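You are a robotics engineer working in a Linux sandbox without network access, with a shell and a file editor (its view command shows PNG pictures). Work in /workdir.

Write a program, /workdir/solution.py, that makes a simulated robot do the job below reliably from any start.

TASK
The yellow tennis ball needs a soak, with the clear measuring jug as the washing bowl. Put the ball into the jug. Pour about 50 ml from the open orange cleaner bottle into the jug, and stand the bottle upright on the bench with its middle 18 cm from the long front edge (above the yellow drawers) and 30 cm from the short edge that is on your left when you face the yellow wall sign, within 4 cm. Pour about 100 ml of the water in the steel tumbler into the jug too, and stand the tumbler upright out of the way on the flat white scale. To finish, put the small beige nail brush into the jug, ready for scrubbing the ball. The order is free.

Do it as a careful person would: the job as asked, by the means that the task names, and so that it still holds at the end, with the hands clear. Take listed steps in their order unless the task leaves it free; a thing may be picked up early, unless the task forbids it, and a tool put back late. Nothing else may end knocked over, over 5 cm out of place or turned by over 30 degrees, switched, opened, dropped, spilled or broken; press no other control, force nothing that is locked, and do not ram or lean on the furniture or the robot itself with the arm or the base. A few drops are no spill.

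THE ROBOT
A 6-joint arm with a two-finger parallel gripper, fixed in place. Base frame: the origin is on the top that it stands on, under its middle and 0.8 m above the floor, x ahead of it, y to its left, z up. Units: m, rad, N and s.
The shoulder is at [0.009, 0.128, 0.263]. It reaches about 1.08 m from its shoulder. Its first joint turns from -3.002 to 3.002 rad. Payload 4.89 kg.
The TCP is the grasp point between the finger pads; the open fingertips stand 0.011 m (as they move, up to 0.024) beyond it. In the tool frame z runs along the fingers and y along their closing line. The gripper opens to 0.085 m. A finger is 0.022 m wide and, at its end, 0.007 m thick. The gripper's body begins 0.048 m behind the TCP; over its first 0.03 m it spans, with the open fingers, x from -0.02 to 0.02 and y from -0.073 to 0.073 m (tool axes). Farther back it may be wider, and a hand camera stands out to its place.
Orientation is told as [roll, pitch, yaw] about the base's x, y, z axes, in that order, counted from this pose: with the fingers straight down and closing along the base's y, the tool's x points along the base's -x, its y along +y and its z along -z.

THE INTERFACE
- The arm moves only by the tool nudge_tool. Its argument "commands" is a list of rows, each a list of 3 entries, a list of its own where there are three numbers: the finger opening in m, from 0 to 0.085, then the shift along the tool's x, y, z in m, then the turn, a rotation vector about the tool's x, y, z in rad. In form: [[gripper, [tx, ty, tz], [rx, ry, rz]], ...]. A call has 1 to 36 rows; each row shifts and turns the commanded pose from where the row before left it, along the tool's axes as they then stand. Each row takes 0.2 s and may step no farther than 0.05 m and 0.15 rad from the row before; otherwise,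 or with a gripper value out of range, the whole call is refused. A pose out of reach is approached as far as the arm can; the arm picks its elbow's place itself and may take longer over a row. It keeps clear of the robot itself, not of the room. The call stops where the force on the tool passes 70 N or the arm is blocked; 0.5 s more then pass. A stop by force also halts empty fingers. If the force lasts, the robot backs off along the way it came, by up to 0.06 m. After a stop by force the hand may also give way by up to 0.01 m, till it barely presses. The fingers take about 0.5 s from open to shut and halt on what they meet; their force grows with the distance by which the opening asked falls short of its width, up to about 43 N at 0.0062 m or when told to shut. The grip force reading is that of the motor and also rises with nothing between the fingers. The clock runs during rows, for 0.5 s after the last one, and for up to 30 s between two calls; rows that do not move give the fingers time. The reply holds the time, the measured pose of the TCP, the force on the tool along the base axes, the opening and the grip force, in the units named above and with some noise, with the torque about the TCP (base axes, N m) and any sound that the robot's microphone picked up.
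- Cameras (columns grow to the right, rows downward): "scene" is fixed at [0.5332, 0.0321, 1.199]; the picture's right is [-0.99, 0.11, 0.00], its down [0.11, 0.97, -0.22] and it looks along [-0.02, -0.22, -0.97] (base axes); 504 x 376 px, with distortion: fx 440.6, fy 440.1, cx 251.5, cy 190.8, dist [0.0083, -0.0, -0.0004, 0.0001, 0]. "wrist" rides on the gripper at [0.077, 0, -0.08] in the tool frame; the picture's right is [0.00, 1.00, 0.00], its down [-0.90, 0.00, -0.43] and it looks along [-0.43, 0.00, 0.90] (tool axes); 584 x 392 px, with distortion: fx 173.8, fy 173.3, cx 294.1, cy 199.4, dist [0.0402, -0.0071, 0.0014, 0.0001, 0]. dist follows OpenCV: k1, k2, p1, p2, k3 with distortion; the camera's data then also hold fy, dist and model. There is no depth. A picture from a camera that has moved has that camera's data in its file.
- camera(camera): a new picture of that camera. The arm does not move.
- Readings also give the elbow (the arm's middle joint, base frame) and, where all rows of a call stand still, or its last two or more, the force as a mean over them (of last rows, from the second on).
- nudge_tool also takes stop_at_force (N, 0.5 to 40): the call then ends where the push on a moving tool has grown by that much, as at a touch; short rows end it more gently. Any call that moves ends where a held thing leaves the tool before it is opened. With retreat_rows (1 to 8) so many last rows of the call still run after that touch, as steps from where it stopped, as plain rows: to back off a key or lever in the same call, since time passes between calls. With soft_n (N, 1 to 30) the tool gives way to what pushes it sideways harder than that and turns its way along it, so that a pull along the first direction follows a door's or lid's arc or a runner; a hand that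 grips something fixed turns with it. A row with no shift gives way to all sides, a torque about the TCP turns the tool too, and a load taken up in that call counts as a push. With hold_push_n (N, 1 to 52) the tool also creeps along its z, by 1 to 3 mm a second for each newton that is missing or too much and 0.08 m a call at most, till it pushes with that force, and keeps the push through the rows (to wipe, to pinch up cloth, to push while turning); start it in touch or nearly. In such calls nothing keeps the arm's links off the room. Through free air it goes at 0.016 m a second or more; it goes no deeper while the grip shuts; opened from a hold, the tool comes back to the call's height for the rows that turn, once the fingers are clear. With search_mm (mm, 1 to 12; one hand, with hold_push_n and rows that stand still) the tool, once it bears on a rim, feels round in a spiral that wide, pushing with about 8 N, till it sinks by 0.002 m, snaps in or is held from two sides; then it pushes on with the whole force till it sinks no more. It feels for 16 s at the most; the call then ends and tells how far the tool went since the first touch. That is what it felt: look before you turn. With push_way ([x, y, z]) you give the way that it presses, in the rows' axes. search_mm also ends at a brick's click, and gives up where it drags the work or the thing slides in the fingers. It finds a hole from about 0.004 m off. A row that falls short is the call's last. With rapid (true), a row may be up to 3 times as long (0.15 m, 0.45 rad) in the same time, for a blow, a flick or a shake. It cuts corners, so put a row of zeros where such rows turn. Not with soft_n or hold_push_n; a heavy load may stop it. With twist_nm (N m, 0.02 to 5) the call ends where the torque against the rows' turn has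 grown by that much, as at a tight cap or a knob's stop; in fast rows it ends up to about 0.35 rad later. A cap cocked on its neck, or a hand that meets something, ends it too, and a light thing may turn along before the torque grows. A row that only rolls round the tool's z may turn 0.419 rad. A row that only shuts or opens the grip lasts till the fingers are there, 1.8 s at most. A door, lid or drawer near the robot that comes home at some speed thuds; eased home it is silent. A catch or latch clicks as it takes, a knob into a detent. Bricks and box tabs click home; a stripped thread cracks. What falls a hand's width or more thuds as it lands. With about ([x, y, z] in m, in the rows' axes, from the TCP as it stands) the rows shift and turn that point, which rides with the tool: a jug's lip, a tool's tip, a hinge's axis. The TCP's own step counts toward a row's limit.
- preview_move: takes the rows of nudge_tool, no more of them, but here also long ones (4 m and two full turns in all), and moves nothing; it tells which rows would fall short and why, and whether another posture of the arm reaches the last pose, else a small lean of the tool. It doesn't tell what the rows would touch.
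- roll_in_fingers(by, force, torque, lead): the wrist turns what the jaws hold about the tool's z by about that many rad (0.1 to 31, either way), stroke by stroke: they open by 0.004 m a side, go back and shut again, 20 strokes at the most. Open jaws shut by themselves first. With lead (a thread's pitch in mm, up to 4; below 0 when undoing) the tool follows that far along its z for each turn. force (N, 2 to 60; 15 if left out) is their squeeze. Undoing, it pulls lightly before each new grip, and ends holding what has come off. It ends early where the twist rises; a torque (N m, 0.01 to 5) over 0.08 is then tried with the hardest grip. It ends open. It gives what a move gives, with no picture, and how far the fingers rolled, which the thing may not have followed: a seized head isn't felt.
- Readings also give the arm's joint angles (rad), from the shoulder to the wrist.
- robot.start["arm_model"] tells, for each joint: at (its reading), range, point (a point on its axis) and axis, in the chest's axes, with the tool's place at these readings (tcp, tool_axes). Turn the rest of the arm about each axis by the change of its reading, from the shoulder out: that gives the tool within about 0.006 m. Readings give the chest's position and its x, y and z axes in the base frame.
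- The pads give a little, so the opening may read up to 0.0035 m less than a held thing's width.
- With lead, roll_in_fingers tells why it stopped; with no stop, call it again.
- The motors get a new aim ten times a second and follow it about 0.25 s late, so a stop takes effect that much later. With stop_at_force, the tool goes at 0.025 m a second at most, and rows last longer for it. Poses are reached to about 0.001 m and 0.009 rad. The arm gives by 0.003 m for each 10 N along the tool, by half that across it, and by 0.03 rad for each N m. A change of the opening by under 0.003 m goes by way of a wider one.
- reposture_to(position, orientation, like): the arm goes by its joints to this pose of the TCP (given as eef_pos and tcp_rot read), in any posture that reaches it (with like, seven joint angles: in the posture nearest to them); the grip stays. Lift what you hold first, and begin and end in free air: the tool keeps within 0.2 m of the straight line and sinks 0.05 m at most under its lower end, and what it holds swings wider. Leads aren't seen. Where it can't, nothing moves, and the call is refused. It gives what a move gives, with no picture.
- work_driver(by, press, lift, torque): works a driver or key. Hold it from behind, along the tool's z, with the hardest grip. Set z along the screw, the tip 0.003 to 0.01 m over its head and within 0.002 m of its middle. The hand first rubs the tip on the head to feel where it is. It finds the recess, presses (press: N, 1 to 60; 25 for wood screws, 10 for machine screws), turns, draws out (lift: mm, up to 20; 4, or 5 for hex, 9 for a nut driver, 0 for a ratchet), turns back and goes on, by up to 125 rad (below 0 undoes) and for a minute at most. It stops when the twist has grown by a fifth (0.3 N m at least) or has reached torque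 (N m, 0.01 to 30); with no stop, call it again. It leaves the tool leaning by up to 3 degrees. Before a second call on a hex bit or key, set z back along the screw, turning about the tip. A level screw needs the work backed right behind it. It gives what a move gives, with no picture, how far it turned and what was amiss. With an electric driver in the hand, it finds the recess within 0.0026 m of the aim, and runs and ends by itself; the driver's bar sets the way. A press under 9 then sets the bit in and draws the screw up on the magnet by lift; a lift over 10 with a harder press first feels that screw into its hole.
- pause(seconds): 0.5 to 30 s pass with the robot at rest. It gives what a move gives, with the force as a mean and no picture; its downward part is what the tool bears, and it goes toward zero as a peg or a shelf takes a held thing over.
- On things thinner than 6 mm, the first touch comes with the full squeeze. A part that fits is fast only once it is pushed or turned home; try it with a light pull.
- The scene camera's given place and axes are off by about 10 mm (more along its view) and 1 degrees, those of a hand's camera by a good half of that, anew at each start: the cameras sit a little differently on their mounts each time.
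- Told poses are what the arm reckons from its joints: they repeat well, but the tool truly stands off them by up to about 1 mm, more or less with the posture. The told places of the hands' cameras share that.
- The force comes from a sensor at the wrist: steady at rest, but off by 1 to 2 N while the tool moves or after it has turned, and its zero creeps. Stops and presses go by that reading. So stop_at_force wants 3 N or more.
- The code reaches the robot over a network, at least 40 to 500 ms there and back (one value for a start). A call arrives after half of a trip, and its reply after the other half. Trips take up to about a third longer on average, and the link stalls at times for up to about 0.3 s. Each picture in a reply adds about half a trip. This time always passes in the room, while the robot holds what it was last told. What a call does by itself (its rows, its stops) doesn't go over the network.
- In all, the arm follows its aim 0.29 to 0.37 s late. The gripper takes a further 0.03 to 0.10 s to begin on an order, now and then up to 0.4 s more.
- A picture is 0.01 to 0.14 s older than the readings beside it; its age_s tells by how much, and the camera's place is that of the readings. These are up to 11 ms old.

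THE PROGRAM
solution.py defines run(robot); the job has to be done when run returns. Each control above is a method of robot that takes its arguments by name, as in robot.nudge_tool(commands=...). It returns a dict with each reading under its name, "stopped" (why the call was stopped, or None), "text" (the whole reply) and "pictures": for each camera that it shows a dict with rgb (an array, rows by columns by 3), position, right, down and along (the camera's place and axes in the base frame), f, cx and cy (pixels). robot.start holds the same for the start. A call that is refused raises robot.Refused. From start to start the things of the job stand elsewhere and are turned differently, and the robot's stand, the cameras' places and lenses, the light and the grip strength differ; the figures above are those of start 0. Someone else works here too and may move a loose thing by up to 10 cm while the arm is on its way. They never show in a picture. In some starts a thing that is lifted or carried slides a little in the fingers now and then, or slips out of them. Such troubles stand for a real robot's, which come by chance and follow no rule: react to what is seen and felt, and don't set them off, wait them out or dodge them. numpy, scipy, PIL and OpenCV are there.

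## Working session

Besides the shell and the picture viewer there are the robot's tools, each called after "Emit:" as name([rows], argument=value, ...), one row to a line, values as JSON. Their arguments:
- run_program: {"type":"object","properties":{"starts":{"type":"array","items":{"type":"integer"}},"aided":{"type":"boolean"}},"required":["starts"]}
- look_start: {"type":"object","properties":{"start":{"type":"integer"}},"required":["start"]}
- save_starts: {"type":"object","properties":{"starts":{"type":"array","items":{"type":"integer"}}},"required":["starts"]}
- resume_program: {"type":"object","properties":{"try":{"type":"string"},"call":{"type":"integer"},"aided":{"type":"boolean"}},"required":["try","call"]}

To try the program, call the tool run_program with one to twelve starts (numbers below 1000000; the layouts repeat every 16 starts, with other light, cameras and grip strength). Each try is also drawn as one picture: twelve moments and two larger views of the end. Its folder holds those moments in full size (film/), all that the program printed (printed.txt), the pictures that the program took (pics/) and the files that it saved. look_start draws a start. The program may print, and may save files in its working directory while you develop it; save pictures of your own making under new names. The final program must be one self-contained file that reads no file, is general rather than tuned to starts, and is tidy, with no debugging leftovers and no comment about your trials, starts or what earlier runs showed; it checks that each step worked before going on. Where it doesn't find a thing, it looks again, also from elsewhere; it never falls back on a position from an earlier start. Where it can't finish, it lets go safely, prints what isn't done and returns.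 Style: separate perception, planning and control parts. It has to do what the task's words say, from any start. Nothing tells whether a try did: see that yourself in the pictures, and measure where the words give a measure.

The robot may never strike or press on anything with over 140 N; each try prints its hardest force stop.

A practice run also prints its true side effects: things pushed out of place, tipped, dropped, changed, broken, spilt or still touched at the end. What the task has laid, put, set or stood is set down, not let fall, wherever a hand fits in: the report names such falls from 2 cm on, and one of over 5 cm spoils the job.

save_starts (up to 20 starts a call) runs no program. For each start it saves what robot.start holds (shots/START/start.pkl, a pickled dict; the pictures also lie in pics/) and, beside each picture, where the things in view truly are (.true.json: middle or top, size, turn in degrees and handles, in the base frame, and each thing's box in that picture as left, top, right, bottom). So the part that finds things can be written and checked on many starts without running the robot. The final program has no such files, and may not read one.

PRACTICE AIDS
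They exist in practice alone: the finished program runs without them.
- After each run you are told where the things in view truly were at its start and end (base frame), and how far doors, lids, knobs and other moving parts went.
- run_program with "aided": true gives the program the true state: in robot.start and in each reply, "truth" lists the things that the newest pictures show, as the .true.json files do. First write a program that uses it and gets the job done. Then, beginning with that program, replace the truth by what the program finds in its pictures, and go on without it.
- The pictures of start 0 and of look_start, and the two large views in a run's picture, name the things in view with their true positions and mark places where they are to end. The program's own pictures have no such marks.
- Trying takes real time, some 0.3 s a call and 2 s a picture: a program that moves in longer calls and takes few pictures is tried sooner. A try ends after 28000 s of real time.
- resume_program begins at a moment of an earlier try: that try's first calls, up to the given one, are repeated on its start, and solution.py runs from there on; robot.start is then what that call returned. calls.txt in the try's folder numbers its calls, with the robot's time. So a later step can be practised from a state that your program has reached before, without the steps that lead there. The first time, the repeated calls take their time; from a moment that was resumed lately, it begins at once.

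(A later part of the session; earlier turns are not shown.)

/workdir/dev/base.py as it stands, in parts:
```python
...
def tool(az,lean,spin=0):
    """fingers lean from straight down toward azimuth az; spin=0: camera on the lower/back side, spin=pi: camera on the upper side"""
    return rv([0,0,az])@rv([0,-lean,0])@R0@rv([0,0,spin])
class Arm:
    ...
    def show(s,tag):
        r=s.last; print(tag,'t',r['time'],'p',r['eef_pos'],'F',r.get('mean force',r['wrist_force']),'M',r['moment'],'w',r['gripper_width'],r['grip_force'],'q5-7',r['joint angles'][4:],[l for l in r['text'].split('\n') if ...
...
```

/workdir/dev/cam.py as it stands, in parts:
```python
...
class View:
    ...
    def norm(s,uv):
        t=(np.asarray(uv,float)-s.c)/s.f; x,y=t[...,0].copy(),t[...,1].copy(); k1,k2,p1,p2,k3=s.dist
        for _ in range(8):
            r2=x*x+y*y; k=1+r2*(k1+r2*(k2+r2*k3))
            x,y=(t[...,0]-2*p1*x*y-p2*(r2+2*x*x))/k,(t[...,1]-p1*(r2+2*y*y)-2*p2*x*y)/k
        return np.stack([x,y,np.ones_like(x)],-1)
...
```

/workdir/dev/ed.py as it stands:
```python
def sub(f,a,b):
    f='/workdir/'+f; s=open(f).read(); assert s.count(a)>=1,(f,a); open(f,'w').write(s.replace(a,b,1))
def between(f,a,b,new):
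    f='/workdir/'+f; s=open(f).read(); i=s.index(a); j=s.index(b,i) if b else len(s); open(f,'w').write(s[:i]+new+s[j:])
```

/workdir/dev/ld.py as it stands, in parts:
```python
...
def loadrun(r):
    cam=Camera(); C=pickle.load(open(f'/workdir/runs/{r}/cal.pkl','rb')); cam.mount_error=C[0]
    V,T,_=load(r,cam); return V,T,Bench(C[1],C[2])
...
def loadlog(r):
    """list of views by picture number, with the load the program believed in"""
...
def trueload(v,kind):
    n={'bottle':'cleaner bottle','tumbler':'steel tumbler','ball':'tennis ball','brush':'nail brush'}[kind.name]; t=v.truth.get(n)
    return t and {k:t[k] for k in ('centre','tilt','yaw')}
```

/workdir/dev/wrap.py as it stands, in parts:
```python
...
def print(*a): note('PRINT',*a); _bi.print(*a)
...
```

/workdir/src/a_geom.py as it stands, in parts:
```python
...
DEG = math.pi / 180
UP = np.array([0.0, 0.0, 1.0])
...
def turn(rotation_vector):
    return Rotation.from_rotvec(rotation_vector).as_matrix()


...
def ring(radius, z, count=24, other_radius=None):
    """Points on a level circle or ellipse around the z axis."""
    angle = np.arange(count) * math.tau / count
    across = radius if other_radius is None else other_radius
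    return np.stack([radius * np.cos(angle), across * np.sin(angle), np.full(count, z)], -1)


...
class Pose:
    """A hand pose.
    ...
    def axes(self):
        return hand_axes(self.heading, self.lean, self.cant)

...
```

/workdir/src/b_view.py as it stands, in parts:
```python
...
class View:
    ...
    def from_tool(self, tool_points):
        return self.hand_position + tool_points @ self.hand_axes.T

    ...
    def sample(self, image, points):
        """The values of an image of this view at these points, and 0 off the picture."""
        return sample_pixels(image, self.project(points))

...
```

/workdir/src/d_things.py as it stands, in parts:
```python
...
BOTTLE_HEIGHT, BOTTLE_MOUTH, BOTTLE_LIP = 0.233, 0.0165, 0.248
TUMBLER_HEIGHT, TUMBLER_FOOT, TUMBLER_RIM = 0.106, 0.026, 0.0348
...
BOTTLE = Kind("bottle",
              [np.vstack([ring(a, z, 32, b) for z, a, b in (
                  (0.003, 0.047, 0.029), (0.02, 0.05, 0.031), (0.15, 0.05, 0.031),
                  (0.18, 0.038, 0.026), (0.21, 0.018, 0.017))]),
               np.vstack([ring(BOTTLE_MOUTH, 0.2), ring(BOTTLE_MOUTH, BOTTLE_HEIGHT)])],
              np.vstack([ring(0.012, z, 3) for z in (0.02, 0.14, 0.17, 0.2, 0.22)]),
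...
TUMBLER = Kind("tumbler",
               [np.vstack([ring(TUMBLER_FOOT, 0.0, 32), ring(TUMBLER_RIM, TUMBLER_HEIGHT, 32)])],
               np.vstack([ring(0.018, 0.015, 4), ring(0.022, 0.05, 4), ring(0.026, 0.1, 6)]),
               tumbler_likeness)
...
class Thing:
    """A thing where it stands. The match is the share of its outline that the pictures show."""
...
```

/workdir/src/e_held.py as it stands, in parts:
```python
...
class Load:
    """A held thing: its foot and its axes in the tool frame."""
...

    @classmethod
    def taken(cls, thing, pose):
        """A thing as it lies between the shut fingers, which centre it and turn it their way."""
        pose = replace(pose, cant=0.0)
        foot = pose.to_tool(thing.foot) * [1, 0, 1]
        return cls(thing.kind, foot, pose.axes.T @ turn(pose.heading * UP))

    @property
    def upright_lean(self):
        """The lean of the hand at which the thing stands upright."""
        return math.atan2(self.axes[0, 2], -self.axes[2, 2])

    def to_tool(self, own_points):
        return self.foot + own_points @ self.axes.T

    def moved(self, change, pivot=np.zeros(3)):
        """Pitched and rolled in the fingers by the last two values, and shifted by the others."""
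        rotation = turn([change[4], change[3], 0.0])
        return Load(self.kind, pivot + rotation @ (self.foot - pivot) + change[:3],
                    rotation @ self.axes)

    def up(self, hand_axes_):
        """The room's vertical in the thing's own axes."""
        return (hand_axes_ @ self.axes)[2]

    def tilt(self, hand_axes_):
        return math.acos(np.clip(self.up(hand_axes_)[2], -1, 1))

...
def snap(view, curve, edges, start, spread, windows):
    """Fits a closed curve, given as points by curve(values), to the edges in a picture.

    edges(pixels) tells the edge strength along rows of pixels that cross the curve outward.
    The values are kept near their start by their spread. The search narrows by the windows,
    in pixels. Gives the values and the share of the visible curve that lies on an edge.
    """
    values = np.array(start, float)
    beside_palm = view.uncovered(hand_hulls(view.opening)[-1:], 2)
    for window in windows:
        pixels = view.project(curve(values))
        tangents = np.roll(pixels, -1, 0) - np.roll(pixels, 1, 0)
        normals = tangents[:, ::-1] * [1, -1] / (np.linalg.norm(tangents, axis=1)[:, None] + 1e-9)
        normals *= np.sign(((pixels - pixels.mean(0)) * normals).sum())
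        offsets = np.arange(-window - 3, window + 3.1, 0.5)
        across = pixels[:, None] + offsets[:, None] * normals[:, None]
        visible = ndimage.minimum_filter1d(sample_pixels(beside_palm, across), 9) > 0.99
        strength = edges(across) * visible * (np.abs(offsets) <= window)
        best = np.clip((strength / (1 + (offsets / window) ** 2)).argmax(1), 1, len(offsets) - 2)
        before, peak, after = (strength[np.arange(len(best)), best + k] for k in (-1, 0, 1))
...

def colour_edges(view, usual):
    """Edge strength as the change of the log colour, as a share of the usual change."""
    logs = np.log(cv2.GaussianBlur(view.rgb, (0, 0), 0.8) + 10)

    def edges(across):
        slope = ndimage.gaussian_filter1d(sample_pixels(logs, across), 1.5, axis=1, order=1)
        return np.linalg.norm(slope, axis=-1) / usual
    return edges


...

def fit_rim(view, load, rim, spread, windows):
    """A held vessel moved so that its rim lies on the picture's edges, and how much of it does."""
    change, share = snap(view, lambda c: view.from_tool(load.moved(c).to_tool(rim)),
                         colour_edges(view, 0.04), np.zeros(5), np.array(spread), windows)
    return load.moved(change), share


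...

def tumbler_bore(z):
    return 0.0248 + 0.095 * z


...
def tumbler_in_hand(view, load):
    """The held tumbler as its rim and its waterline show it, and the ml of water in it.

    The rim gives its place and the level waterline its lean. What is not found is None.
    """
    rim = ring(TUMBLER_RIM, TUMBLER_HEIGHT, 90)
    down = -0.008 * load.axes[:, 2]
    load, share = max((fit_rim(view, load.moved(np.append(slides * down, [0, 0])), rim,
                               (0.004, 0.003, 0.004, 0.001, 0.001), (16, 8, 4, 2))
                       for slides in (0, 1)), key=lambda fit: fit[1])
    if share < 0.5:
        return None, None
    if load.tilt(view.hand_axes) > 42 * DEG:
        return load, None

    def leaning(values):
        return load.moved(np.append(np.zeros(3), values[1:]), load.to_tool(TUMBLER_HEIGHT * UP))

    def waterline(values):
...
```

```bash
cd /workdir && cat > tmp/e.py <<'E'
exec(open('/workdir/dev/ed.py').read())
between('src/e_held.py','    def moved(self','    def up(self','''    @property
    def grasp_point(self):
        """In the thing's own axes."""
        return -self.foot @ self.axes

    def moved(self, shift, pitch=0.0, roll=0.0, pivot=np.zeros(3)):
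        """Shifted in the fingers along its own axes, and turned about a point of the tool."""
        rotation = turn([roll, pitch, 0.0])
        return Load(self.kind, pivot + rotation @ (self.foot + self.axes @ shift - pivot),
                    rotation @ self.axes)

''')
sub('src/e_held.py','Fits a closed curve','Fits a curve')
sub('src/e_held.py','tangents = np.roll(pixels, -1, 0) - np.roll(pixels, 1, 0)','tangents = np.gradient(pixels, axis=0)')
sub('src/e_held.py','''def colour_edges(view, usual):
    """Edge strength as the change of the log colour, as a share of the usual change."""
    logs = np.log(cv2.GaussianBlur(view.rgb, (0, 0), 0.8) + 10)''','''def colour_edges(view, darkness, usual):
    """Edge strength as the change of the log colour, as a share of the usual change."""
    logs = np.log(cv2.GaussianBlur(view.rgb, (0, 0), 0.8) + darkness)''')
between('src/e_held.py','def fit_rim','def tumbler_bore','''def fit_rim(view, load, rim, edges, spread, windows):
    """A held vessel moved so that its rim lies on the picture's edges, and how much of it does."""
    def moved(values):
        return load.moved(values[:3], *values[3:])

    change, share = snap(view, lambda values: view.from_tool(moved(values).to_tool(rim)), edges,
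                         np.zeros(5), np.array(spread), windows)
    return moved(change), share


def bottle_in_hand(view, load):
    """The held bottle as the rim of its mouth shows it, and its weight; None for what is not seen.

    A circle fits a picture in two ways. The one that is nearer to the last known grip counts.
    """
    rim, edges = ring(BOTTLE_MOUTH, BOTTLE_HEIGHT, 90), colour_edges(view, 10, 0.04)
    best, top = None, 0.6
    for slide, sag in product((0, 0.007, 0.014), (0, 5, 10, -5)):
        found, share = fit_rim(view, load.moved(-slide * UP, sag * DEG), rim, edges,
                               (0.002, 0.002, 0.004, 0.05, 0.02), (24, 12, 6, 3, 2))
        across, _, along = np.abs(found.grasp_point - load.grasp_point)
        share -= (40 * max(across - 0.003, 0) + 3 * along
                  + 0.4 * abs(found.upright_lean - load.upright_lean))
        if share > top:
            best, top = found, share
        if top > 0.87:
            break
    return best, best and bottle_weight(view, best)


def bottle_weight(view, load):
    """The weight in g of the nearly level bottle, or None if its blue cleaner does not show.

    Through the mouth the camera sees how far the cleaner has run up the bottle's shoulder.
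    """
    off_axis = np.arange(0.04, 0.017, -0.0001)
    shoulder = np.column_stack([off_axis, np.zeros_like(off_axis), 0.2473 - off_axis / 0.541])
    strips = shoulder + np.array([[[0, y, 0]] for y in (-0.0015, 0, 0.0015)])
    red, _, blue = view.sample(cv2.GaussianBlur(view.rgb, (0, 0), 0.7),
                               view.from_tool(load.to_tool(strips))).mean(0).T + 3
    drop = -ndimage.gaussian_filter1d((blue - red) / (blue + red), 4, order=1)
    camera = ((view.position - view.hand_position) @ view.hand_axes - load.foot) @ load.axes
    for z in (BOTTLE_HEIGHT, 0.217):  # the line of sight has to pass both ends of the neck
        passing = camera + (shoulder - camera) * (camera[2] - z) / (camera[2] - shoulder[:, 2:])
        drop[np.linalg.norm(passing[:, :2], axis=1) > BOTTLE_MOUTH - 0.001] = 0
    tip, past = drop.argmax(), load.tilt(view.hand_axes) / DEG - 88
    if drop[tip] < 0.01 or not (-8.5 < past < -1 and drop[max(tip - 3, 0):tip + 4].all()):
        return None
    return 363.6 - 21.8 * past - (13.85 - 0.5 * past) * (1000 * off_axis[tip] - 20)


''')
between('src/e_held.py','    rim = ring(TUMBLER_RIM, TUMBLER_HEIGHT, 90)','    if share < 0.5','''    rim = np.roll(ring(TUMBLER_RIM, TUMBLER_HEIGHT, 120), 27, 0)[:55]  # not before the fingers
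    load, share = fit_rim(view, load, rim, colour_edges(view, 25, 0.06),
                          (0.002, 0.002, 0.003, 0.001, 0.001), (14, 8, 4, 2))
''')
sub('src/e_held.py','load.moved(np.append(np.zeros(3), values[1:]), load.to_tool(TUMBLER_HEIGHT * UP))','load.moved(np.zeros(3), *values[1:], load.to_tool(TUMBLER_HEIGHT * UP))')
E
python3 tmp/e.py
cat > dev/t_gauge.py <<'E'
exec(open('/workdir/dev/ld.py').read())
L0=Load.taken(Thing(BOTTLE,np.array([0,0,0.])),Pose(np.array([0,0,.148]),0,58*DEG))
print('sag sign',L0.moved(np.zeros(3),5*DEG).upright_lean/DEG)
W={'018_start0':[386,360,322,263],'018_start10':[386,339,293,236],'018_start3':[386,373,360,316]}
f=lambda w:'  -' if w is None else '%3.0f'%w
for run,w in W.items():
    V,T,b=loadrun(run)
    for c in range(3):
        o=[]; L=L0
        for ab,ts in (('a',(80,84,86)),('b',(86,84,80))):
            for t in ts:
                v=V[f'c{c}{ab}{t}']; L,x=bottle_in_hand(v,L); o.append('%.1f:%s'%(L.tilt(v.hand_axes)/DEG,f(x and x-w[c+(ab=='b')])))
        print(run,w[c],w[c+1],' '.join(o))
for r in (0,2,3,7):
    V,T,b=loadrun('015_start%d'%r); o=[]; L=L0
    for k in ('60','70','78','82','85','87','88','89',"88'","85'","82'"):
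        v=V['bottle'+k]; L,x=bottle_in_hand(v,L); o.append('%.1f:%s'%(L.tilt(v.hand_axes)/DEG,f(x)))
    print(r,'lean %.1f'%(L.upright_lean/DEG),' '.join(o))
for r,ks in (('019_start2',range(16,32)),('019_start5',range(16,31)),('019_start13',[16,17,18]+list(range(25,54)))):
    V,b=loadlog(r); L=V[16].load; o=[]
    for k in ks:
        v=V[k]; M,x=bottle_in_hand(v,L); L=M or L; o.append('%.1f/%d:%s%s'%(L.tilt(v.hand_axes)/DEG,trueload(v,BOTTLE)['tilt'],f(x),'' if M else '!'))
    print(r,' '.join(o))
E
python3 dev/t_gauge.py
cat > dev/t_gauge2.py <<'E'
exec(open('/workdir/dev/ld.py').read())
f=lambda w:'-' if w is None else '%.0f'%w
import sys
for r in sys.argv[1:]:
    V,b=loadlog(r); L=None; o=[]
    for k,v in enumerate(V):
        if not(v.load and v.load.kind is TUMBLER): continue
        L=L or v.load; M,x=tumbler_in_hand(v,L); L=M or L; t=trueload(v,TUMBLER)
        if t: e=(L.to_tool(.053*UP)-(np.array(t['centre'])-v.hand_position)@v.hand_axes)@L.axes*1000
        o.append('#%d %.1f/%s z%.0f%s:%s%s'%(k,L.tilt(v.hand_axes)/DEG,t and t['tilt'],L.grasp_point[2]*1000,'(%+.0f)'%e[2] if t else '',f(x),'' if M else '!'))
    print(r,' | '.join(o))
E
python3 dev/t_gauge2.py 019_start{2,5,8,13}
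```

```text
sag sign 53.00000000000001
018_start0 386 360 78.0:  - 84.2:  0 85.8: -1 86.1:  8 83.8: 12 80.4:  0
018_start0 360 322 79.7:  6 84.2:  7 85.9:  6 85.8: 68 83.9:118 80.1:  2
018_start0 322 263 79.9: 34 83.8: 27 85.9:  9 86.2:153 84.1:  - 80.3:  -
018_start10 386 339 80.0: 15 84.0:  4 86.2: -2 85.9:  5 83.9:  - 80.0:  -
018_start10 339 293 79.6:  9 84.3: 11 85.8:  8 86.0:104 83.9:  8 80.0:  6
018_start10 293 236 79.9: 14 84.2: 11 85.8: 15 86.0: 10 83.9: 10 80.1:  8
018_start3 386 373 79.9:  2 84.1:  1 86.0: -0 85.9:-34 83.9:  3 79.9:  3
018_start3 373 360 80.0:  5 84.2:  6 85.8:  1 86.0: -3 84.0:  2 79.9:  2
018_start3 360 316 79.8:  4 84.0:  4 86.1:  2 86.0:  8 84.1: 10 79.8:  1
0 lean 57.8 60.4:  - 70.1:  - 78.2:  - 81.8:391 85.1:389 87.3:  - 88.1:  - 88.8:  - 88.1:  - 84.7:337 81.8:333
2 lean 51.9 59.4:  - 68.9:  - 76.4:  - 78.3:  - 79.2:  - 81.2:396 82.4:393 83.3:394 81.9:394 78.9:  - 75.9:  -
3 lean 58.3 60.4:  - 70.2:  - 78.5:  - 82.7:388 85.4:385 87.5:  - 88.3:  - 89.4:  - 88.3:  - 85.3:337 82.3:339
7 lean 56.1 58.7:  - 68.3:  - 76.3:  - 80.3:389 82.8:390 85.5:384 86.3:383 87.1:  - 86.3:371 83.2:377 79.9:375
019_start2 0.4/0:  - 59.6/59:  - 70.0/70:  - 78.0/78:  - 82.2/82:391 83.8/84:389 86.1/86:385 95.5/95:  - 95.5/95:  - 95.5/95:  - 95.5/95:  - 85.5/85:416 84.3/84:478 82.0/82:347 0.0/0:  - 0.2/0:  -
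019_start5 0.8/1:  - 60.0/60:  - 69.9/70:  - 78.1/78:  - 82.0/82:393 83.8/84:394 86.2/86:385 96.4/96:  - 96.5/96:  - 96.5/96:  - 85.7/86:442 83.9/84:426 82.0/82:473 0.3/0:  - 0.7/1:  -
019_start13 0.9/1:  - 59.7/60:  - 70.1/70:  - 40.3/40:  - 56.6/57:  - 70.0/70:  - 78.6/78:  - 82.2/82:  - 51.7/52:  - 47.7/49:  - 28.3/26:  - 50.4/51:  - 69.6/70:  - 77.9/78:  - 82.1/82:  - 84.1/84:  - 85.7/86:  - 87.9/88:  - 87.9/88:  - 87.9/88:  - 88.0/88:  - 86.1/86:  - 83.8/84:  - 82.0/82:  - 104.3/103:  - 103.7/103:  - 103.0/103:  - 84.9/86:  - 84.0/85:  - 82.2/83:  - 1.7/1:  - 0.7/2:  -
019_start2 #40 0.3/1 z77(+0):155 | #41 10.2/10 z77(-0):155 | #42 20.4/20 z76(+0):156 | #43 70.2/70 z75(+3):- | #44 70.2/70 z75(+2):- | #45 70.2/70 z76(+1):- | #46 37.0/36 z77(+0):55 | #47 28.5/30 z75(+2):55 | #48 2.5/2 z78(-0):59 | #49 2.4/2 z77(+0):59 | #50 22.7/23 z77(-0):60 | #51 22.8/23 z77(+1):59 | #52 21.9/22 z78(-2):61 | #53 2.5/2 z78(-0):60 | #54 2.5/2 z78(-0):60 | #55 4.3/4 z78(-0):59
019_start5 #39 0.7/1 z77(+0):157 | #40 10.4/9 z77(-0):155 | #41 20.5/19 z77(+0):156 | #42 70.0/68 z79(-2):- | #43 70.0/68 z79(-2):- | #44 36.6/35 z78(-0):- | #45 29.4/29 z78(-1):64 | #46 4.7/5 z78(-1):67 | #47 4.8/5 z78(-1):66 | #48 21.6/21 z76(+1):64 | #49 22.3/22 z77(+0):65 | #50 21.2/22 z77(+1):64 | #51 6.0/6 z78(+0):64 | #52 6.0/6 z77(+0):64 | #53 21.7/22 z76(+1):64 | #54 21.9/22 z77(+0):65 | #55 20.8/21 z77(+1):64 | #56 5.9/6 z78(+0):64 | #57 5.9/6 z78(+1):64 | #58 4.7/5 z78(+0):64
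019_start8 #32 0.8/0 z76(+0):154 | #33 11.2/10 z76(-0):158 | #34 21.2/20 z76(+0):155 | #35 71.4/70 z75(+1):- | #36 71.4/70 z75(+1):- | #37 36.6/36 z76(+1):53 | #38 30.6/30 z76(+1):54 | #39 3.1/3 z77(-0):56 | #40 3.2/3 z77(-0):56 | #41 22.3/22 z76(+0):56 | #42 22.4/22 z77(+0):56 | #43 22.9/23 z78(-1):58 | #44 3.3/3 z77(-0):56 | #45 3.3/3 z77(-0):57 | #46 4.8/5 z77(+0):56
019_start13 #70 1.3/1 z76(+0):156 | #71 10.6/10 z77(-0):157 | #72 21.7/20 z77(-0):157 | #73 70.9/70 z75(+2):- | #74 70.9/70 z75(+2):- | #75 70.9/70 z75(+2):- | #76 37.4/36 z79(-2):54 | #77 30.2/30 z76(+2):53 | #78 0.8/0 z78(-0):56 | #79 0.9/0 z78(-0):56 | #80 23.5/23 z77(+1):54 | #81 23.5/24 z76(+1):54 | #82 23.9/23 z77(+0):54 | #83 0.9/0 z77(+1):53 | #84 1.0/0 z77(+1):53 | #85 0.8/1 z77(-0):55
```

```bash
cd /workdir && ls src dev && wc -l src/* && cat build.sh && cat src/a_geom.py src/b_view.py
```

```text
dev:
base.py
cam.py
ctl0.py
e1.py
e2.py
e3.py
e4.py
e5.py
e6.py
e7.py
e8.py
e9.py
ed.py
kin.py
ld.py
mont.py
plot.py
s0.py
s1.py
sheet.py
t_edge.py
t_gauge.py
t_gauge2.py
t_map.py
t_mouth.py
t_plan.py
t_tum.py
wrap.py
x1.py
x2.py
x3.py

src:
a_geom.py
b_view.py
c_bench.py
d_things.py
e_held.py
g_plan.py
h_ctrl.py
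j_scout.py
k_job.py
  130 src/a_geom.py
  133 src/b_view.py
  185 src/c_bench.py
  303 src/d_things.py
  202 src/e_held.py
  403 src/g_plan.py
  135 src/h_ctrl.py
  147 src/j_scout.py
  264 src/k_job.py
 1902 total
#!/bin/sh
cd /workdir; cat src/[a-y]_*.py "$@" > solution.py; python3 -c "import ast;ast.parse(open('solution.py').read())"
"""Soak a tennis ball: dose cleaner and water into a jug, then put the ball and a brush in.

The file has five parts: geometry, perception (pictures to places), planning (places to hand
poses), control (hand poses to robot calls) and the job itself. Units are m, rad and ml.
"""
import math
from contextlib import suppress
from dataclasses import dataclass, replace
from itertools import product

import cv2
import numpy as np
from scipy import ndimage, optimize, spatial
from scipy.spatial.transform import Rotation

# ======================================================================================
# Geometry
# ======================================================================================

DEG = math.pi / 180
UP = np.array([0.0, 0.0, 1.0])
FULL_OPENING = 0.085
CAMERA_IN_TOOL = np.array([0.077, 0.0, -0.08])
CAMERA_PITCH = 25 * DEG  # at this lean of the hand its camera looks straight down


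class Failure(Exception):
    """A step cannot be done, or its check shows that it did not work."""


class NoRoom(Failure):
    """No pose or way is in reach and clear."""


class Mishap(Failure):
    """Something went otherwise than planned, and the step is worth another try."""


def level(heading):
    """The level unit vector with this heading."""
    return np.array([math.cos(heading), math.sin(heading), 0.0])


def at_height(point, z):
    return np.array([point[0], point[1], z], float)


def bearing(vector):
    return math.atan2(vector[1], vector[0])


def wrap(angle):
    return (angle + math.pi) % math.tau - math.pi


def distance(a, b):
    """The distance of two points as seen from above."""
    return math.hypot(a[0] - b[0], a[1] - b[1])


def turn(rotation_vector):
    return Rotation.from_rotvec(rotation_vector).as_matrix()


def turn_between(first, second):
    """The rotation vector from one set of axes to another, in the first one's terms."""
    return Rotation.from_matrix(first.T @ second).as_rotvec()


def ring(radius, z, count=24, other_radius=None):
    """Points on a level circle or ellipse around the z axis."""
    angle = np.arange(count) * math.tau / count
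    across = radius if other_radius is None else other_radius
    return np.stack([radius * np.cos(angle), across * np.sin(angle), np.full(count, z)], -1)


def hand_axes(heading, lean, cant=0.0):
    ahead, right = level(heading), level(heading - math.pi / 2)
    up = UP * math.cos(cant) + right * math.sin(cant)
    return np.column_stack([ahead * math.cos(lean) + up * math.sin(lean),
                            right * math.cos(cant) - UP * math.sin(cant),
                            ahead * math.sin(lean) - up * math.cos(lean)])


@dataclass(frozen=True)
class Pose:
    """A hand pose.

    The fingers lean from straight down toward the heading, and the camera rides on that side.
    The cant tips the closing line out of the level.
    """
    position: np.ndarray
    heading: float
    lean: float
    cant: float = 0.0

    @classmethod
    def putting(cls, tool_point, place, *angles):
        """The pose that brings a point which rides with the tool to a place."""
        return cls(place - hand_axes(*angles) @ tool_point, *angles)

    @classmethod
    def from_axes(cls, position, axes):
        heading = bearing(axes[:, 1]) + math.pi / 2
        x, _, z = level(heading) @ axes
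        return cls(position, heading, math.atan2(z, x), -math.asin(axes[2, 1]))

    @property
    def angles(self):
        return np.array([self.heading, self.lean, self.cant])

    @property
    def axes(self):
        return hand_axes(self.heading, self.lean, self.cant)

    def to_base(self, tool_points):
        return self.position + tool_points @ self.axes.T

    def to_tool(self, points):
        return (points - self.position) @ self.axes

    def shifted(self, shift):
        return replace(self, position=self.position + shift)

    def backed_off(self, way, slope):
        """Moved up and back along a line that leans by the slope from the vertical."""
        return self.shifted(-way * hand_axes(self.heading, slope, self.cant)[:, 2])

    def raised_to(self, z):
        return replace(self, position=at_height(self.position, max(z, self.position[2])))


# ======================================================================================
# Perception: pictures
# ======================================================================================

def hand_hulls(opening):
    """Corner points, in the tool frame, of convex bodies that together hold the gripper."""
    def slab(half_x, outline):
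        return np.array([[x, y, z] for x in (-half_x, half_x) for y, z in outline])

    pad = opening / 2
    tip = 0.025 - 0.014 * (opening / FULL_OPENING) ** 3
    finger = slab(0.011, [(pad, tip), (pad + 0.008, tip), (pad + 0.015, tip - 0.04),
                          (pad, tip - 0.04)])
    outer_link = slab(0.014, [(pad + 0.002, tip - 0.04), (pad + 0.032, tip - 0.046),
                              (0.069, -0.078), (0.069, -0.094), (0.02, -0.094)])
    inner_link = slab(0.02, [(pad + 0.001, tip - 0.041), (pad + 0.014, tip - 0.041),
                             (0.02, -0.08), (0.006, -0.074)])
    palm = np.vstack([slab(0.02, [(-0.025, -0.051), (0.025, -0.051)]),
                      ring(0.039, -0.066, 12), ring(0.039, -0.14, 12)])
    sides = [finger, outer_link, inner_link]
    return sides + [hull * [1, -1, 1] for hull in sides] + [palm]


class Camera:
    """The hand's camera. Its true place on the mount is found from the pictures."""

    def __init__(self):
        self.mount_error = np.zeros(6)  # a shift and a turn along the camera's own axes
        self.bench_colour = np.full(3, 128, np.float32)


class View:
    """One picture of the hand's camera, with the hand pose that it was taken at."""

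    def __init__(self, picture, camera, hand_position, hand_axes_, opening):
        self.camera = camera
        self.rgb = np.asarray(picture["rgb"], np.float32)
        self.hand_position, self.hand_axes = hand_position, hand_axes_
        self.told_position = np.array(picture["position"], float)
        left, _, right = np.linalg.svd(np.column_stack(
            [picture["right"], picture["down"], picture["along"]]))
        self.told_axes = left @ right
        self.focal = np.array([picture["f"], picture.get("fy", picture["f"])])
        self.centre = np.array([picture["cx"], picture["cy"]])
        self.distortion = np.array(picture.get("dist", np.zeros(5)), float)
        self.opening = opening
        self.update()

    def update(self):
        """Takes over the present estimate of the mount."""
        self.place(self.camera.mount_error)
        self.clear = self.uncovered(hand_hulls(self.opening))

    def place(self, mount_error):
        self.position = self.told_position + self.told_axes @ mount_error[:3]
        self.axes = self.told_axes @ turn(mount_error[3:])

    def uncovered(self, tool_hulls, margin=5):
        """The pixels that these bodies, which ride with the tool, leave free."""
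        covered = np.zeros(self.rgb.shape[:2], np.uint8)
        for hull in tool_hulls:
            pairs = np.linspace(hull[:, None], hull[None, :], 5).reshape(-1, 3)
            points = self.from_tool(pairs)
            points = points[self.depth(points) > 0.006]
            if len(points) > 2:
                outline = cv2.convexHull(np.round(self.project(points)).astype(np.int32))
                cv2.fillConvexPoly(covered, outline, 1)
        return cv2.dilate(covered, np.ones((2 * margin + 1,) * 2, np.uint8)) == 0

    def from_tool(self, tool_points):
        return self.hand_position + tool_points @ self.hand_axes.T

    def depth(self, points):
        return (points - self.position) @ self.axes[:, 2]

    def _distort(self, x, y):
        k1, k2, p1, p2, k3 = self.distortion
        r2 = np.minimum(x * x + y * y, 5.0)
        scale = 1 + r2 * (k1 + r2 * (k2 + r2 * k3))
        return (scale, 2 * p1 * x * y + p2 * (r2 + 2 * x * x),
                p1 * (r2 + 2 * y * y) + 2 * p2 * x * y)

    def project(self, points):
        """The pixels of these points; what is behind the camera lands far off the picture."""
        local = (points - self.position) @ self.axes
        depth = np.maximum(local[..., 2], 1e-4)
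        x, y = (np.clip(local[..., i] / depth, -50, 50) for i in (0, 1))
        scale, dx, dy = self._distort(x, y)
        return np.stack([x * scale + dx, y * scale + dy], -1) * self.focal + self.centre

    def rays(self, pixels):
        """Unit vectors from the camera through these pixels."""
        u, v = np.moveaxis((pixels - self.centre) / self.focal, -1, 0)
        x, y = u, v
        for _ in range(6):
            scale, dx, dy = self._distort(x, y)
            x, y = (u - dx) / scale, (v - dy) / scale
        rays = np.stack([x, y, np.ones_like(x)], -1) @ self.axes.T
        return rays / np.linalg.norm(rays, axis=-1, keepdims=True)

    def on_plane(self, pixels, z=0.0):
        """Where these pixels meet a level plane; rays that miss it end far away."""
        rays = self.rays(pixels)
        reach = (self.position[2] - z) / np.maximum(-rays[..., 2], 1e-3)
        return self.position + rays * reach[..., None]

    def all_pixels(self):
        return np.dstack(np.indices(self.clear.shape)[::-1]).astype(float)

    def sample(self, image, points):
        """The values of an image of this view at these points, and 0 off the picture."""
        return sample_pixels(image, self.project(points))

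    def sees(self, points):
        return self.sample(self.clear, points) > 0.99


def sample_pixels(image, pixels):
    flat = pixels.reshape(-1, 2).astype(np.float32)
    width = 1024
    padded = np.resize(flat, (-(-len(flat) // width), width, 2))
    values = cv2.remap(np.asarray(image, np.float32), padded, None, cv2.INTER_LINEAR)
    values = values.reshape((-1,) + image.shape[2:])[:len(flat)]
    return values.reshape(pixels.shape[:-1] + image.shape[2:])


def grid(low, high, step):
    """Points on the bench plane; the first index runs along x."""
    x, y = np.meshgrid(np.arange(low[0], high[0], step), np.arange(low[1], high[1], step),
                       indexing="ij")
    return np.dstack([x, y, np.zeros_like(x)])
```

```bash
cd /workdir && cat src/g_plan.py
```

```text
# ======================================================================================
# Planning
# ======================================================================================

MAP_STEP = 0.005
ROOMY = 0.04  # more clearance than this makes no pose better
LINK_RADIUS, TRUNK_RADIUS = 0.06, 0.11
ROBOT_PLATE = np.array([[x, y, z] for x in (-0.25, 0.13) for y in (-0.24, 0.14) for z in (0, 0.11)])
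CAMERA_BODY = np.array([[x, y, z] for x in (0.03, 0.102) for y in (-0.03, 0.03)
                        for z in (-0.125, -0.078)])
APPROACH = (0.2, 0.14, 0.09, 0.045)  # the hand looks at a thing from these distances
LIFT = 0.17


@dataclass(frozen=True)
class Posture:
    joints: np.ndarray
    links: np.ndarray  # points on the middle line of the forearm and the wrist
    trunk: np.ndarray  # points on the middle line of the column and the upper arm


class Kinematics:
    """Closed-form postures of the arm, with the elbow up."""

    def __init__(self, start):
        model = start["arm_model"]
        points = np.array(model["point"]) + start["chest position"]
        axes = np.array(model["axis"])
        self.pivot = points[0]
        self.upper_arm = np.linalg.norm(np.cross(points[3] - points[1], axes[1]))
        self.forearm = np.linalg.norm(np.cross(points[4] - points[3], axes[1]))
        self.side_offset = (points[5] - points[0]) @ axes[1]
        self.wrist_link = abs((points[6] - points[5]) @ axes[5])
        self.hand_length = (np.add(model["tcp"], start["chest position"]) - points[5]) @ axes[6]
        self.ranges = np.array(model["range"])[[0, 1, 3, 4, 5, 6]] + [0.08, -0.08]
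        self.ranges[2] = 0.4, 2.68  # keeps the elbow from stretching and from folding

    def solve(self, pose):
        """The posture for a hand pose, or None if it is out of reach."""
        axes = pose.axes
        along = axes[:, 2]
        wrist = pose.position - self.hand_length * along - self.pivot
        radius = math.hypot(wrist[0], wrist[1])
        if radius < self.side_offset + 0.05:
            return None
        base = bearing(wrist) - math.asin(self.side_offset / radius)
        out, side = level(base), level(base + math.pi / 2)
        bend = math.acos(side @ along)
        back = side * math.cos(bend) - along
        pitch = math.atan2(back @ out, back[2])
        link = out * math.cos(pitch) - UP * math.sin(pitch)
        knuckle = wrist - self.wrist_link * link
        r, z = knuckle @ out, knuckle[2]
        cosine = (r * r + z * z - self.upper_arm ** 2 - self.forearm ** 2) / (
            2 * self.upper_arm * self.forearm)
        if abs(cosine) > 1 or r < 0.08:
            return None
        elbow = math.acos(cosine)
        shoulder = math.atan2(r, z) - math.atan2(self.forearm * math.sin(elbow),
                                                 self.upper_arm + self.forearm * cosine)
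        roll = math.atan2(axes[:, 0] @ np.cross(link, along), -axes[:, 0] @ link)
        joints = np.array([base, shoulder, elbow, shoulder + elbow - pitch, bend, roll])
        if (joints < self.ranges[:, 0]).any() or (joints > self.ranges[:, 1]).any():
            return None
        chain = [self.upper_arm * (out * math.sin(shoulder) + UP * math.cos(shoulder)),
                 out * r + UP * z, knuckle, wrist, wrist + 0.09 * along]
        trunk = np.vstack([np.linspace(-self.pivot[2] * UP, 0.05 * UP, 8),
                           np.linspace(0, chain[0], 11) + self.side_offset * side])
        links = np.linspace(chain[:-1], chain[1:], 7).reshape(-1, 3)
        return Posture(joints, self.pivot + links, self.pivot + trunk)

    def unwound(self, pose):
        """The same pose with the heading that the last joint reaches without passing its stop."""
        wrist = pose.position - self.hand_length * pose.axes[:, 2] - self.pivot
        radius = max(math.hypot(wrist[0], wrist[1]), self.side_offset)
        base = bearing(wrist) - math.asin(self.side_offset / radius)
        return replace(pose, heading=base + (pose.heading - base) % math.tau)


def surface_points(hulls, spacing=0.012):
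    """A thinned-out cloud of the corners of convex bodies and of the lines between them."""
    points = []
    for hull in hulls:
        count = min(int(np.linalg.norm(np.ptp(hull, axis=0)) / spacing) + 2, 12)
        few = hull[::1 + len(hull) // 40]
        points += [hull, np.linspace(few[:, None], few[None, :], count).reshape(-1, 3)]
    points = np.vstack(points)
    return points[np.unique(np.round(points / spacing), axis=0, return_index=True)[1]]


class Solid:
    """A convex body that tells a lower bound of the distance to it."""

    def __init__(self, corners):
        self.faces = np.unique(spatial.ConvexHull(corners).equations.round(4), axis=0)
        self.centre = corners.mean(0)
        self.radius = np.linalg.norm(corners - self.centre, axis=1).max()

    def distances(self, points):
        ways = np.linalg.norm(points - self.centre, axis=1) - self.radius
        near = ways < 0.1
        ways[near] = (points[near] @ self.faces[:, :3].T + self.faces[:, 3]).max(1)
        return ways


def solids_of(thing):
    hulls = thing.hulls()
    if thing.kind is JUG:
        hulls.append(thing.to_base(np.vstack([JUG_HANDLE + [0.004, y, 0] for y in (-0.012, 0.012)]
                                             + [[[-0.072, 0, JUG_HEIGHT]]])))
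    return [Solid(hull) for hull in hulls]


class Room:
    """All that the arm has to keep clear of: walls, clutter and the things of the job."""

    def __init__(self, bench, heights, things):
        self.bench = bench
        self.solids = {}
        self.plate = Solid(ROBOT_PLATE)
        cells = bench.cells(MAP_STEP).reshape(-1, 3) + 0.016 * UP
        known = self.plate.distances(cells) < 0.015
        for thing in things:
            self.note(thing)
            margin = 0.025 if thing.kind in GRIPS else 0.012
            known |= self.solids[thing.kind][0].distances(cells) < margin
        heights = np.where(known.reshape(heights.shape), 0, heights)
        heights = ndimage.grey_closing(ndimage.grey_opening(heights, 3), 6)
        levels = np.arange(0, TALLEST_CLUTTER + 0.06, MAP_STEP)
        free = levels >= 1.1 * heights[..., None]
        self.field = MAP_STEP * np.where(free, ndimage.distance_transform_edt(free) - 0.5,
                                         0.5 - ndimage.distance_transform_edt(~free))

    def note(self, thing):
        self.solids[thing.kind] = solids_of(thing)

    def forget(self, kind):
        self.solids.pop(kind, None)

    def distances(self, points, ignore=()):
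        """How far these points are from the nearest obstacle, the bench top aside."""
        along, across = self.bench.from_left(points), self.bench.from_front(points)
        index = np.array([along, across, points[:, 2]]) / MAP_STEP
        inside = np.clip(index, 0, np.array(self.field.shape)[:, None] - 1)
        mapped = ndimage.map_coordinates(self.field, inside, order=1)
        beyond = np.linalg.norm(index - inside, axis=0) * MAP_STEP
        ways = [np.where(beyond > 0, np.hypot(mapped, beyond), mapped),
                along, BENCH_DEPTH - 0.02 - across, self.plate.distances(points)]
        ways += [solid.distances(points) for kind, solids in self.solids.items()
                 if kind not in ignore for solid in solids]
        return np.min(ways, axis=0)


@dataclass(frozen=True)
class Grip:
    """How a kind of thing is taken."""
    height: float  # of the grasp point
    leans: tuple  # in degrees, the best first
    opening: float  # on the way in and out
    squeeze: float  # the opening that is asked while it is held
    widths: tuple  # the opening that is read while it is held
    shorts: tuple = (0.0,)  # how far the grasp point may stay short of the thing's axis
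    cants: tuple = (0,)  # in degrees


GRIPS = {
    BOTTLE: Grip(0.148, (58,), FULL_OPENING, 0.0, (0.052, 0.067), (0.003,)),
    TUMBLER: Grip(0.077, (35,), FULL_OPENING, 0.0, (0.056, 0.074)),
    BALL: Grip(0.035, (0, 15, 30, 45), FULL_OPENING, 0.05, (0.0505, 0.067)),
    BRUSH: Grip(0.032, (0, 15, 30, 45), 0.056, 0.0, (0.028, 0.044), (0.0, 0.02, -0.02),
                (0, 12, -12, 24, -24)),
}


def line(start, goal, pivot=np.zeros(3)):
    """Poses that take a point of the tool along a straight line while the hand turns evenly."""
    ends = [np.append(pose.to_base(pivot), pose.angles) for pose in (start, goal)]
    count = int((np.abs(ends[1] - ends[0]) / [0.02, 0.02, 0.02, 0.1, 0.05, 0.05]).max()) + 2
    return [Pose.putting(pivot, row[:3], *row[3:]) for row in np.linspace(*ends, count)]


def swing(start, goal, pivot):
    """Poses that swing round the arm's first joint from one pose to another."""
    ends = [np.array([bearing(p.position - pivot), distance(p.position, pivot), p.position[2],
                      *p.angles]) for p in (start, goal)]
    count = int((np.abs(ends[1] - ends[0]) / [0.04, 0.025, 0.025, 0.12, 0.1, 0.1]).max()) + 2
    return [Pose(at_height(pivot + radius * level(angle), z), *angles)
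            for angle, radius, z, *angles in np.linspace(*ends, count)]


class Planner:
    """Chooses hand poses and routes that are in reach and keep clear of the room."""

    HEADINGS = np.arange(0, 360, 10) * DEG

    def __init__(self, kinematics, room):
        self.kinematics, self.room = kinematics, room

    @staticmethod
    def body(opening, load=None):
        """Points of the hand and of what it holds, in the tool frame."""
        return surface_points(hand_hulls(opening) + [CAMERA_BODY] + (load.hulls() if load else []))

    def clearance(self, poses, body, ignore=(), enough=-1.0):
        """The least clearance over some poses; -1 where one is out of reach or under enough."""
        least = 1.0
        for pose in poses:
            posture = self.kinematics.solve(pose)
            if posture is None:
                return -1.0
            points = pose.to_base(body)
            off_trunk = spatial.distance.cdist(points, posture.trunk).min() - TRUNK_RADIUS
            if off_trunk < 0:
                return -1.0
            least = min(least, self.room.distances(points, ignore).min(), off_trunk + 0.015,
                        self.room.distances(posture.links).min() - LINK_RADIUS,
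                        posture.links[:, 2].min() - LINK_RADIUS)
            if least < enough:
                return -1.0
        return least

    def best(self, options, body, ignore, what):
        """The best of some (poses, cost) options: the roomiest, with its cost taken off."""
        rooms, worths = [-0.008, 0.015, ROOMY], [-0.054, 0.015, ROOMY]
        winner, top = None, -1.0
        for poses, cost in sorted(options, key=lambda option: option[1]):
            if ROOMY - cost <= top:
                break
            room = self.clearance(poses, body, ignore, np.interp(top + cost, worths, rooms))
            if room > -1 and np.interp(room, rooms, worths) - cost > top:
                winner, top = poses, np.interp(room, rooms, worths) - cost
        if winner is None:
            raise NoRoom(f"there is no room to {what}")
        return winner

    def effort(self, pose, now):
        """A small cost for turning the hand far and for ending near the last joint's stop."""
        pose = self.kinematics.unwound(pose)
        from_stop = abs(wrap(pose.heading - bearing(pose.position - self.kinematics.pivot) + 0.2))
        return 0.002 * abs(pose.heading - now.heading) + 0.01 * max(0.5 - from_stop, 0)

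    def route(self, start, goal, body):
        """Paths that lead up, across and down, at the lowest height that is roomy."""
        goal = self.kinematics.unwound(goal)
        at_ends = min(self.clearance([pose], body) for pose in (start, goal))
        found, top = None, min(0.005, at_ends - 0.005)
        for z in np.arange(min(start.position[2], goal.position[2]), 0.6, 0.03):
            first, last = start.raised_to(z), goal.raised_to(z)
            up, down = line(start, first), line(last, goal)
            if self.clearance(up + down, body) < min(0.01, at_ends - 0.003):
                break
            for across in self.crossings(first, last):
                room = self.clearance(across, body, enough=top)
                if room > max(top, -1) and self.unbroken(across):
                    found, top = [up, across, down], room
                    if top >= ROOMY:
                        return found
        if found is None:
            raise NoRoom("there is no free way for the hand")
        return found

    def crossings(self, first, last):
        """A plain swing, and swings by way of a distance at which the hand can turn any way."""
        pivot = self.kinematics.pivot
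        z = max(first.position[2], last.position[2])
        inner = [replace(pose, position=at_height(
            pivot + 0.5 * level(bearing(pose.position - pivot)), z)) for pose in (first, last)]
        turned = [Pose(pose.position, *other.angles) for pose, other in zip(inner, inner[::-1])]
        for stops in ([], turned[:1], turned[1:], inner):
            poses = [first, *stops, last]
            yield [first] + [pose for a, b in zip(poses, poses[1:])
                             for pose in swing(a, b, pivot)[1:]]

    def unbroken(self, path):
        rolls = [self.kinematics.solve(pose).joints[-1] for pose in path]
        return np.abs(np.diff(rolls)).max() < 1

    def look(self, spot, targets, view, now, load):
        """The pose that puts the camera at a spot and shows it most of the target points."""
        leans = np.array([12, 25, 38] if load else [0, 12, 25, 38]) * DEG
        options = []
        for heading, lean in product(self.HEADINGS[::2], leans):
            pose = Pose.putting(CAMERA_IN_TOOL, spot, heading, lean)
            seen = view.sees(view.from_tool(pose.to_tool(targets)))
            options.append(([pose], 0.05 * (1 - seen.mean()) + self.effort(pose, now)))
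        return self.best(options, self.body(FULL_OPENING, load), (), "look from there")[0]

    @staticmethod
    def ways_in(pose, cost):
        """Options that lead to a pose: the pose, the points of its approach, and a lift."""
        for slope, share in product({min(pose.lean, 35 * DEG), pose.lean / 3}, (1.0, 0.7)):
            poses = [pose.backed_off(share * way, slope) for way in (0,) + APPROACH + (0.02,)]
            poses += [pose.shifted(rise * UP) for rise in (0.05, 0.1, LIFT)]
            yield poses, cost + 0.015 * (min(pose.lean, 35 * DEG) - slope) + 0.02 * (1 - share)

    def grasp(self, thing, now):
        """A grasp, and the shifts from it to the points of its approach, the farthest first."""
        grip = GRIPS[thing.kind]
        headings = (thing.yaw, thing.yaw + math.pi) if thing.kind.turns else self.HEADINGS
        options = []
        for heading, lean, cant, short in product(headings, grip.leans, grip.cants, grip.shorts):
            height = grip.height + 2e-4 * abs(cant)
            pose = self.kinematics.unwound(Pose(thing.foot + height * UP - short * level(heading),
                                                heading, lean * DEG, cant * DEG))
            options += self.ways_in(pose, self.effort(pose, now) + 0.3 * abs(short)
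                                    + 2e-4 * abs(lean - grip.leans[0]) + 7e-4 * abs(cant))
        grasp, *approach = self.best(options, self.body(grip.opening), [thing.kind],
                                     f"take the {thing.kind.name}")
        return grasp, [pose.position - grasp.position for pose in approach[:len(APPROACH)]]

    def set_down(self, load, goal, now, support):
        """The pose that stands a load at or near a goal, and the shift that clears the hand."""
        options = []
        for heading, shift in product(self.HEADINGS, [np.zeros(3), *ring(0.018, 0, 6)]):
            pose = self.kinematics.unwound(load.standing(goal + shift, heading))
            options += self.ways_in(pose, self.effort(pose, now) + 1.5 * np.linalg.norm(shift))
        pose, clear, *_ = self.best(options, self.body(FULL_OPENING, load), [support],
                                    f"stand the {load.kind.name}")
        return pose, clear.position - pose.position

    def release(self, load, jug, now):
        """The pose that holds a load as deep in the jug as the hand's knuckles let it."""
        middle = np.vstack(load.hulls()).mean(0) * [1, 0, 0]
        place = at_height(jug.foot, JUG_HEIGHT - 0.012)
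        options = []
        for heading in self.HEADINGS:
            pose = self.kinematics.unwound(Pose.putting(middle, place, heading, 0.0))
            options.append(([pose, pose.shifted(0.12 * UP)], self.effort(pose, now)))
        return self.best(options, self.body(FULL_OPENING), [JUG], "reach into the jug")[0]


def bottle_keeps(tilt):
    return np.interp(tilt / DEG, (85, 92, 94, 95, 96, 98, 100, 104),
                     (500, 375, 359, 338, 318, 266, 222, 130))


def tumbler_keeps(tilt):
    return water_under(TUMBLER_HEIGHT - tumbler_bore(TUMBLER_HEIGHT) * math.tan(tilt), tilt) + 2


@dataclass(frozen=True, eq=False)
class Dose:
    """What is poured from a vessel, and how. Tilts are in degrees here."""
    liquid: str
    amount: float
    tolerance: float
    vessel: Kind
    lip: np.ndarray
    in_hand: object  # (View, Load) -> (the load as it is seen, how much is in it)
    keeps: object  # a tilt in rad -> how much stays in the vessel
    tilts: tuple  # the range in which it pours
    way_down: tuple  # the tilts at which the hand stops to look
    way_back: tuple
    seconds: float  # that the liquid takes to run out

    def tilt_to_keep(self, amount):
        tilts = np.linspace(*self.tilts, 200) * DEG
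        return tilts[np.argmin([abs(self.keeps(tilt) - amount) for tilt in tilts])]


CLEANER = Dose("cleaner", 50, 12, BOTTLE, np.array([BOTTLE_MOUTH, 0, BOTTLE_LIP]), bottle_in_hand,
               bottle_keeps, (88, 102), (60, 70, 78, 82, 84, 86), (86, 84, 82), 8)
WATER = Dose("water", 100, 10, TUMBLER, np.array([TUMBLER_RIM, 0, TUMBLER_HEIGHT]), tumbler_in_hand,
             tumbler_keeps, (45, 80), (10, 20), (36, 30), 5)


class Pour:
    """The hand poses that tilt a held vessel about its lip, just above the jug."""

    GAP = 0.02

    def __init__(self, dose, jug, heading):
        self.dose, self.jug, self.heading = dose, jug, heading
        self.own_points = surface_points(dose.vessel.hulls + [dose.lip[None]])
        self.hand_points = surface_points(hand_hulls(0.065))

    def pose(self, load, tilt):
        spot = at_height(self.jug.foot - 0.012 * level(self.heading), 0)
        pose = Pose.putting(load.to_tool(self.dose.lip), spot, self.heading,
                            load.upright_lean - tilt)
        points = pose.to_base(np.vstack([load.to_tool(self.own_points), self.hand_points]))
        beyond_rim = np.linalg.norm((points - self.jug.foot)[:, :2], axis=1) - JUG_RIM - 0.04
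        needed = JUG_HEIGHT + self.GAP - np.clip(beyond_rim, 0, 0.02) - points[:, 2]
        return pose.shifted(needed.max() * UP)

    def path(self, load, now, tilt):
        first = load.upright_lean - now.lean
        tilts = np.linspace(first, tilt, int(abs(tilt - first) / (2 * DEG)) + 2)
        return [now] + [self.pose(load, between) for between in tilts[1:]]

    @classmethod
    def plan(cls, planner, dose, load, jug, now):
        """Chooses the side to pour from, with room to spare for a vessel that sags in the grip."""
        pour = cls(dose, jug, 0.0)
        options = []
        for pour.heading in planner.HEADINGS:
            poses = [pour.pose(load, tilt) for tilt in np.linspace(0, dose.tilts[1] + 4, 7) * DEG]
            options.append((poses, planner.effort(poses[0], now)))
        poses = planner.best(options, planner.body(0.065, load), [JUG], "pour")
        pour.heading = planner.kinematics.unwound(poses[0]).heading
        return pour
```

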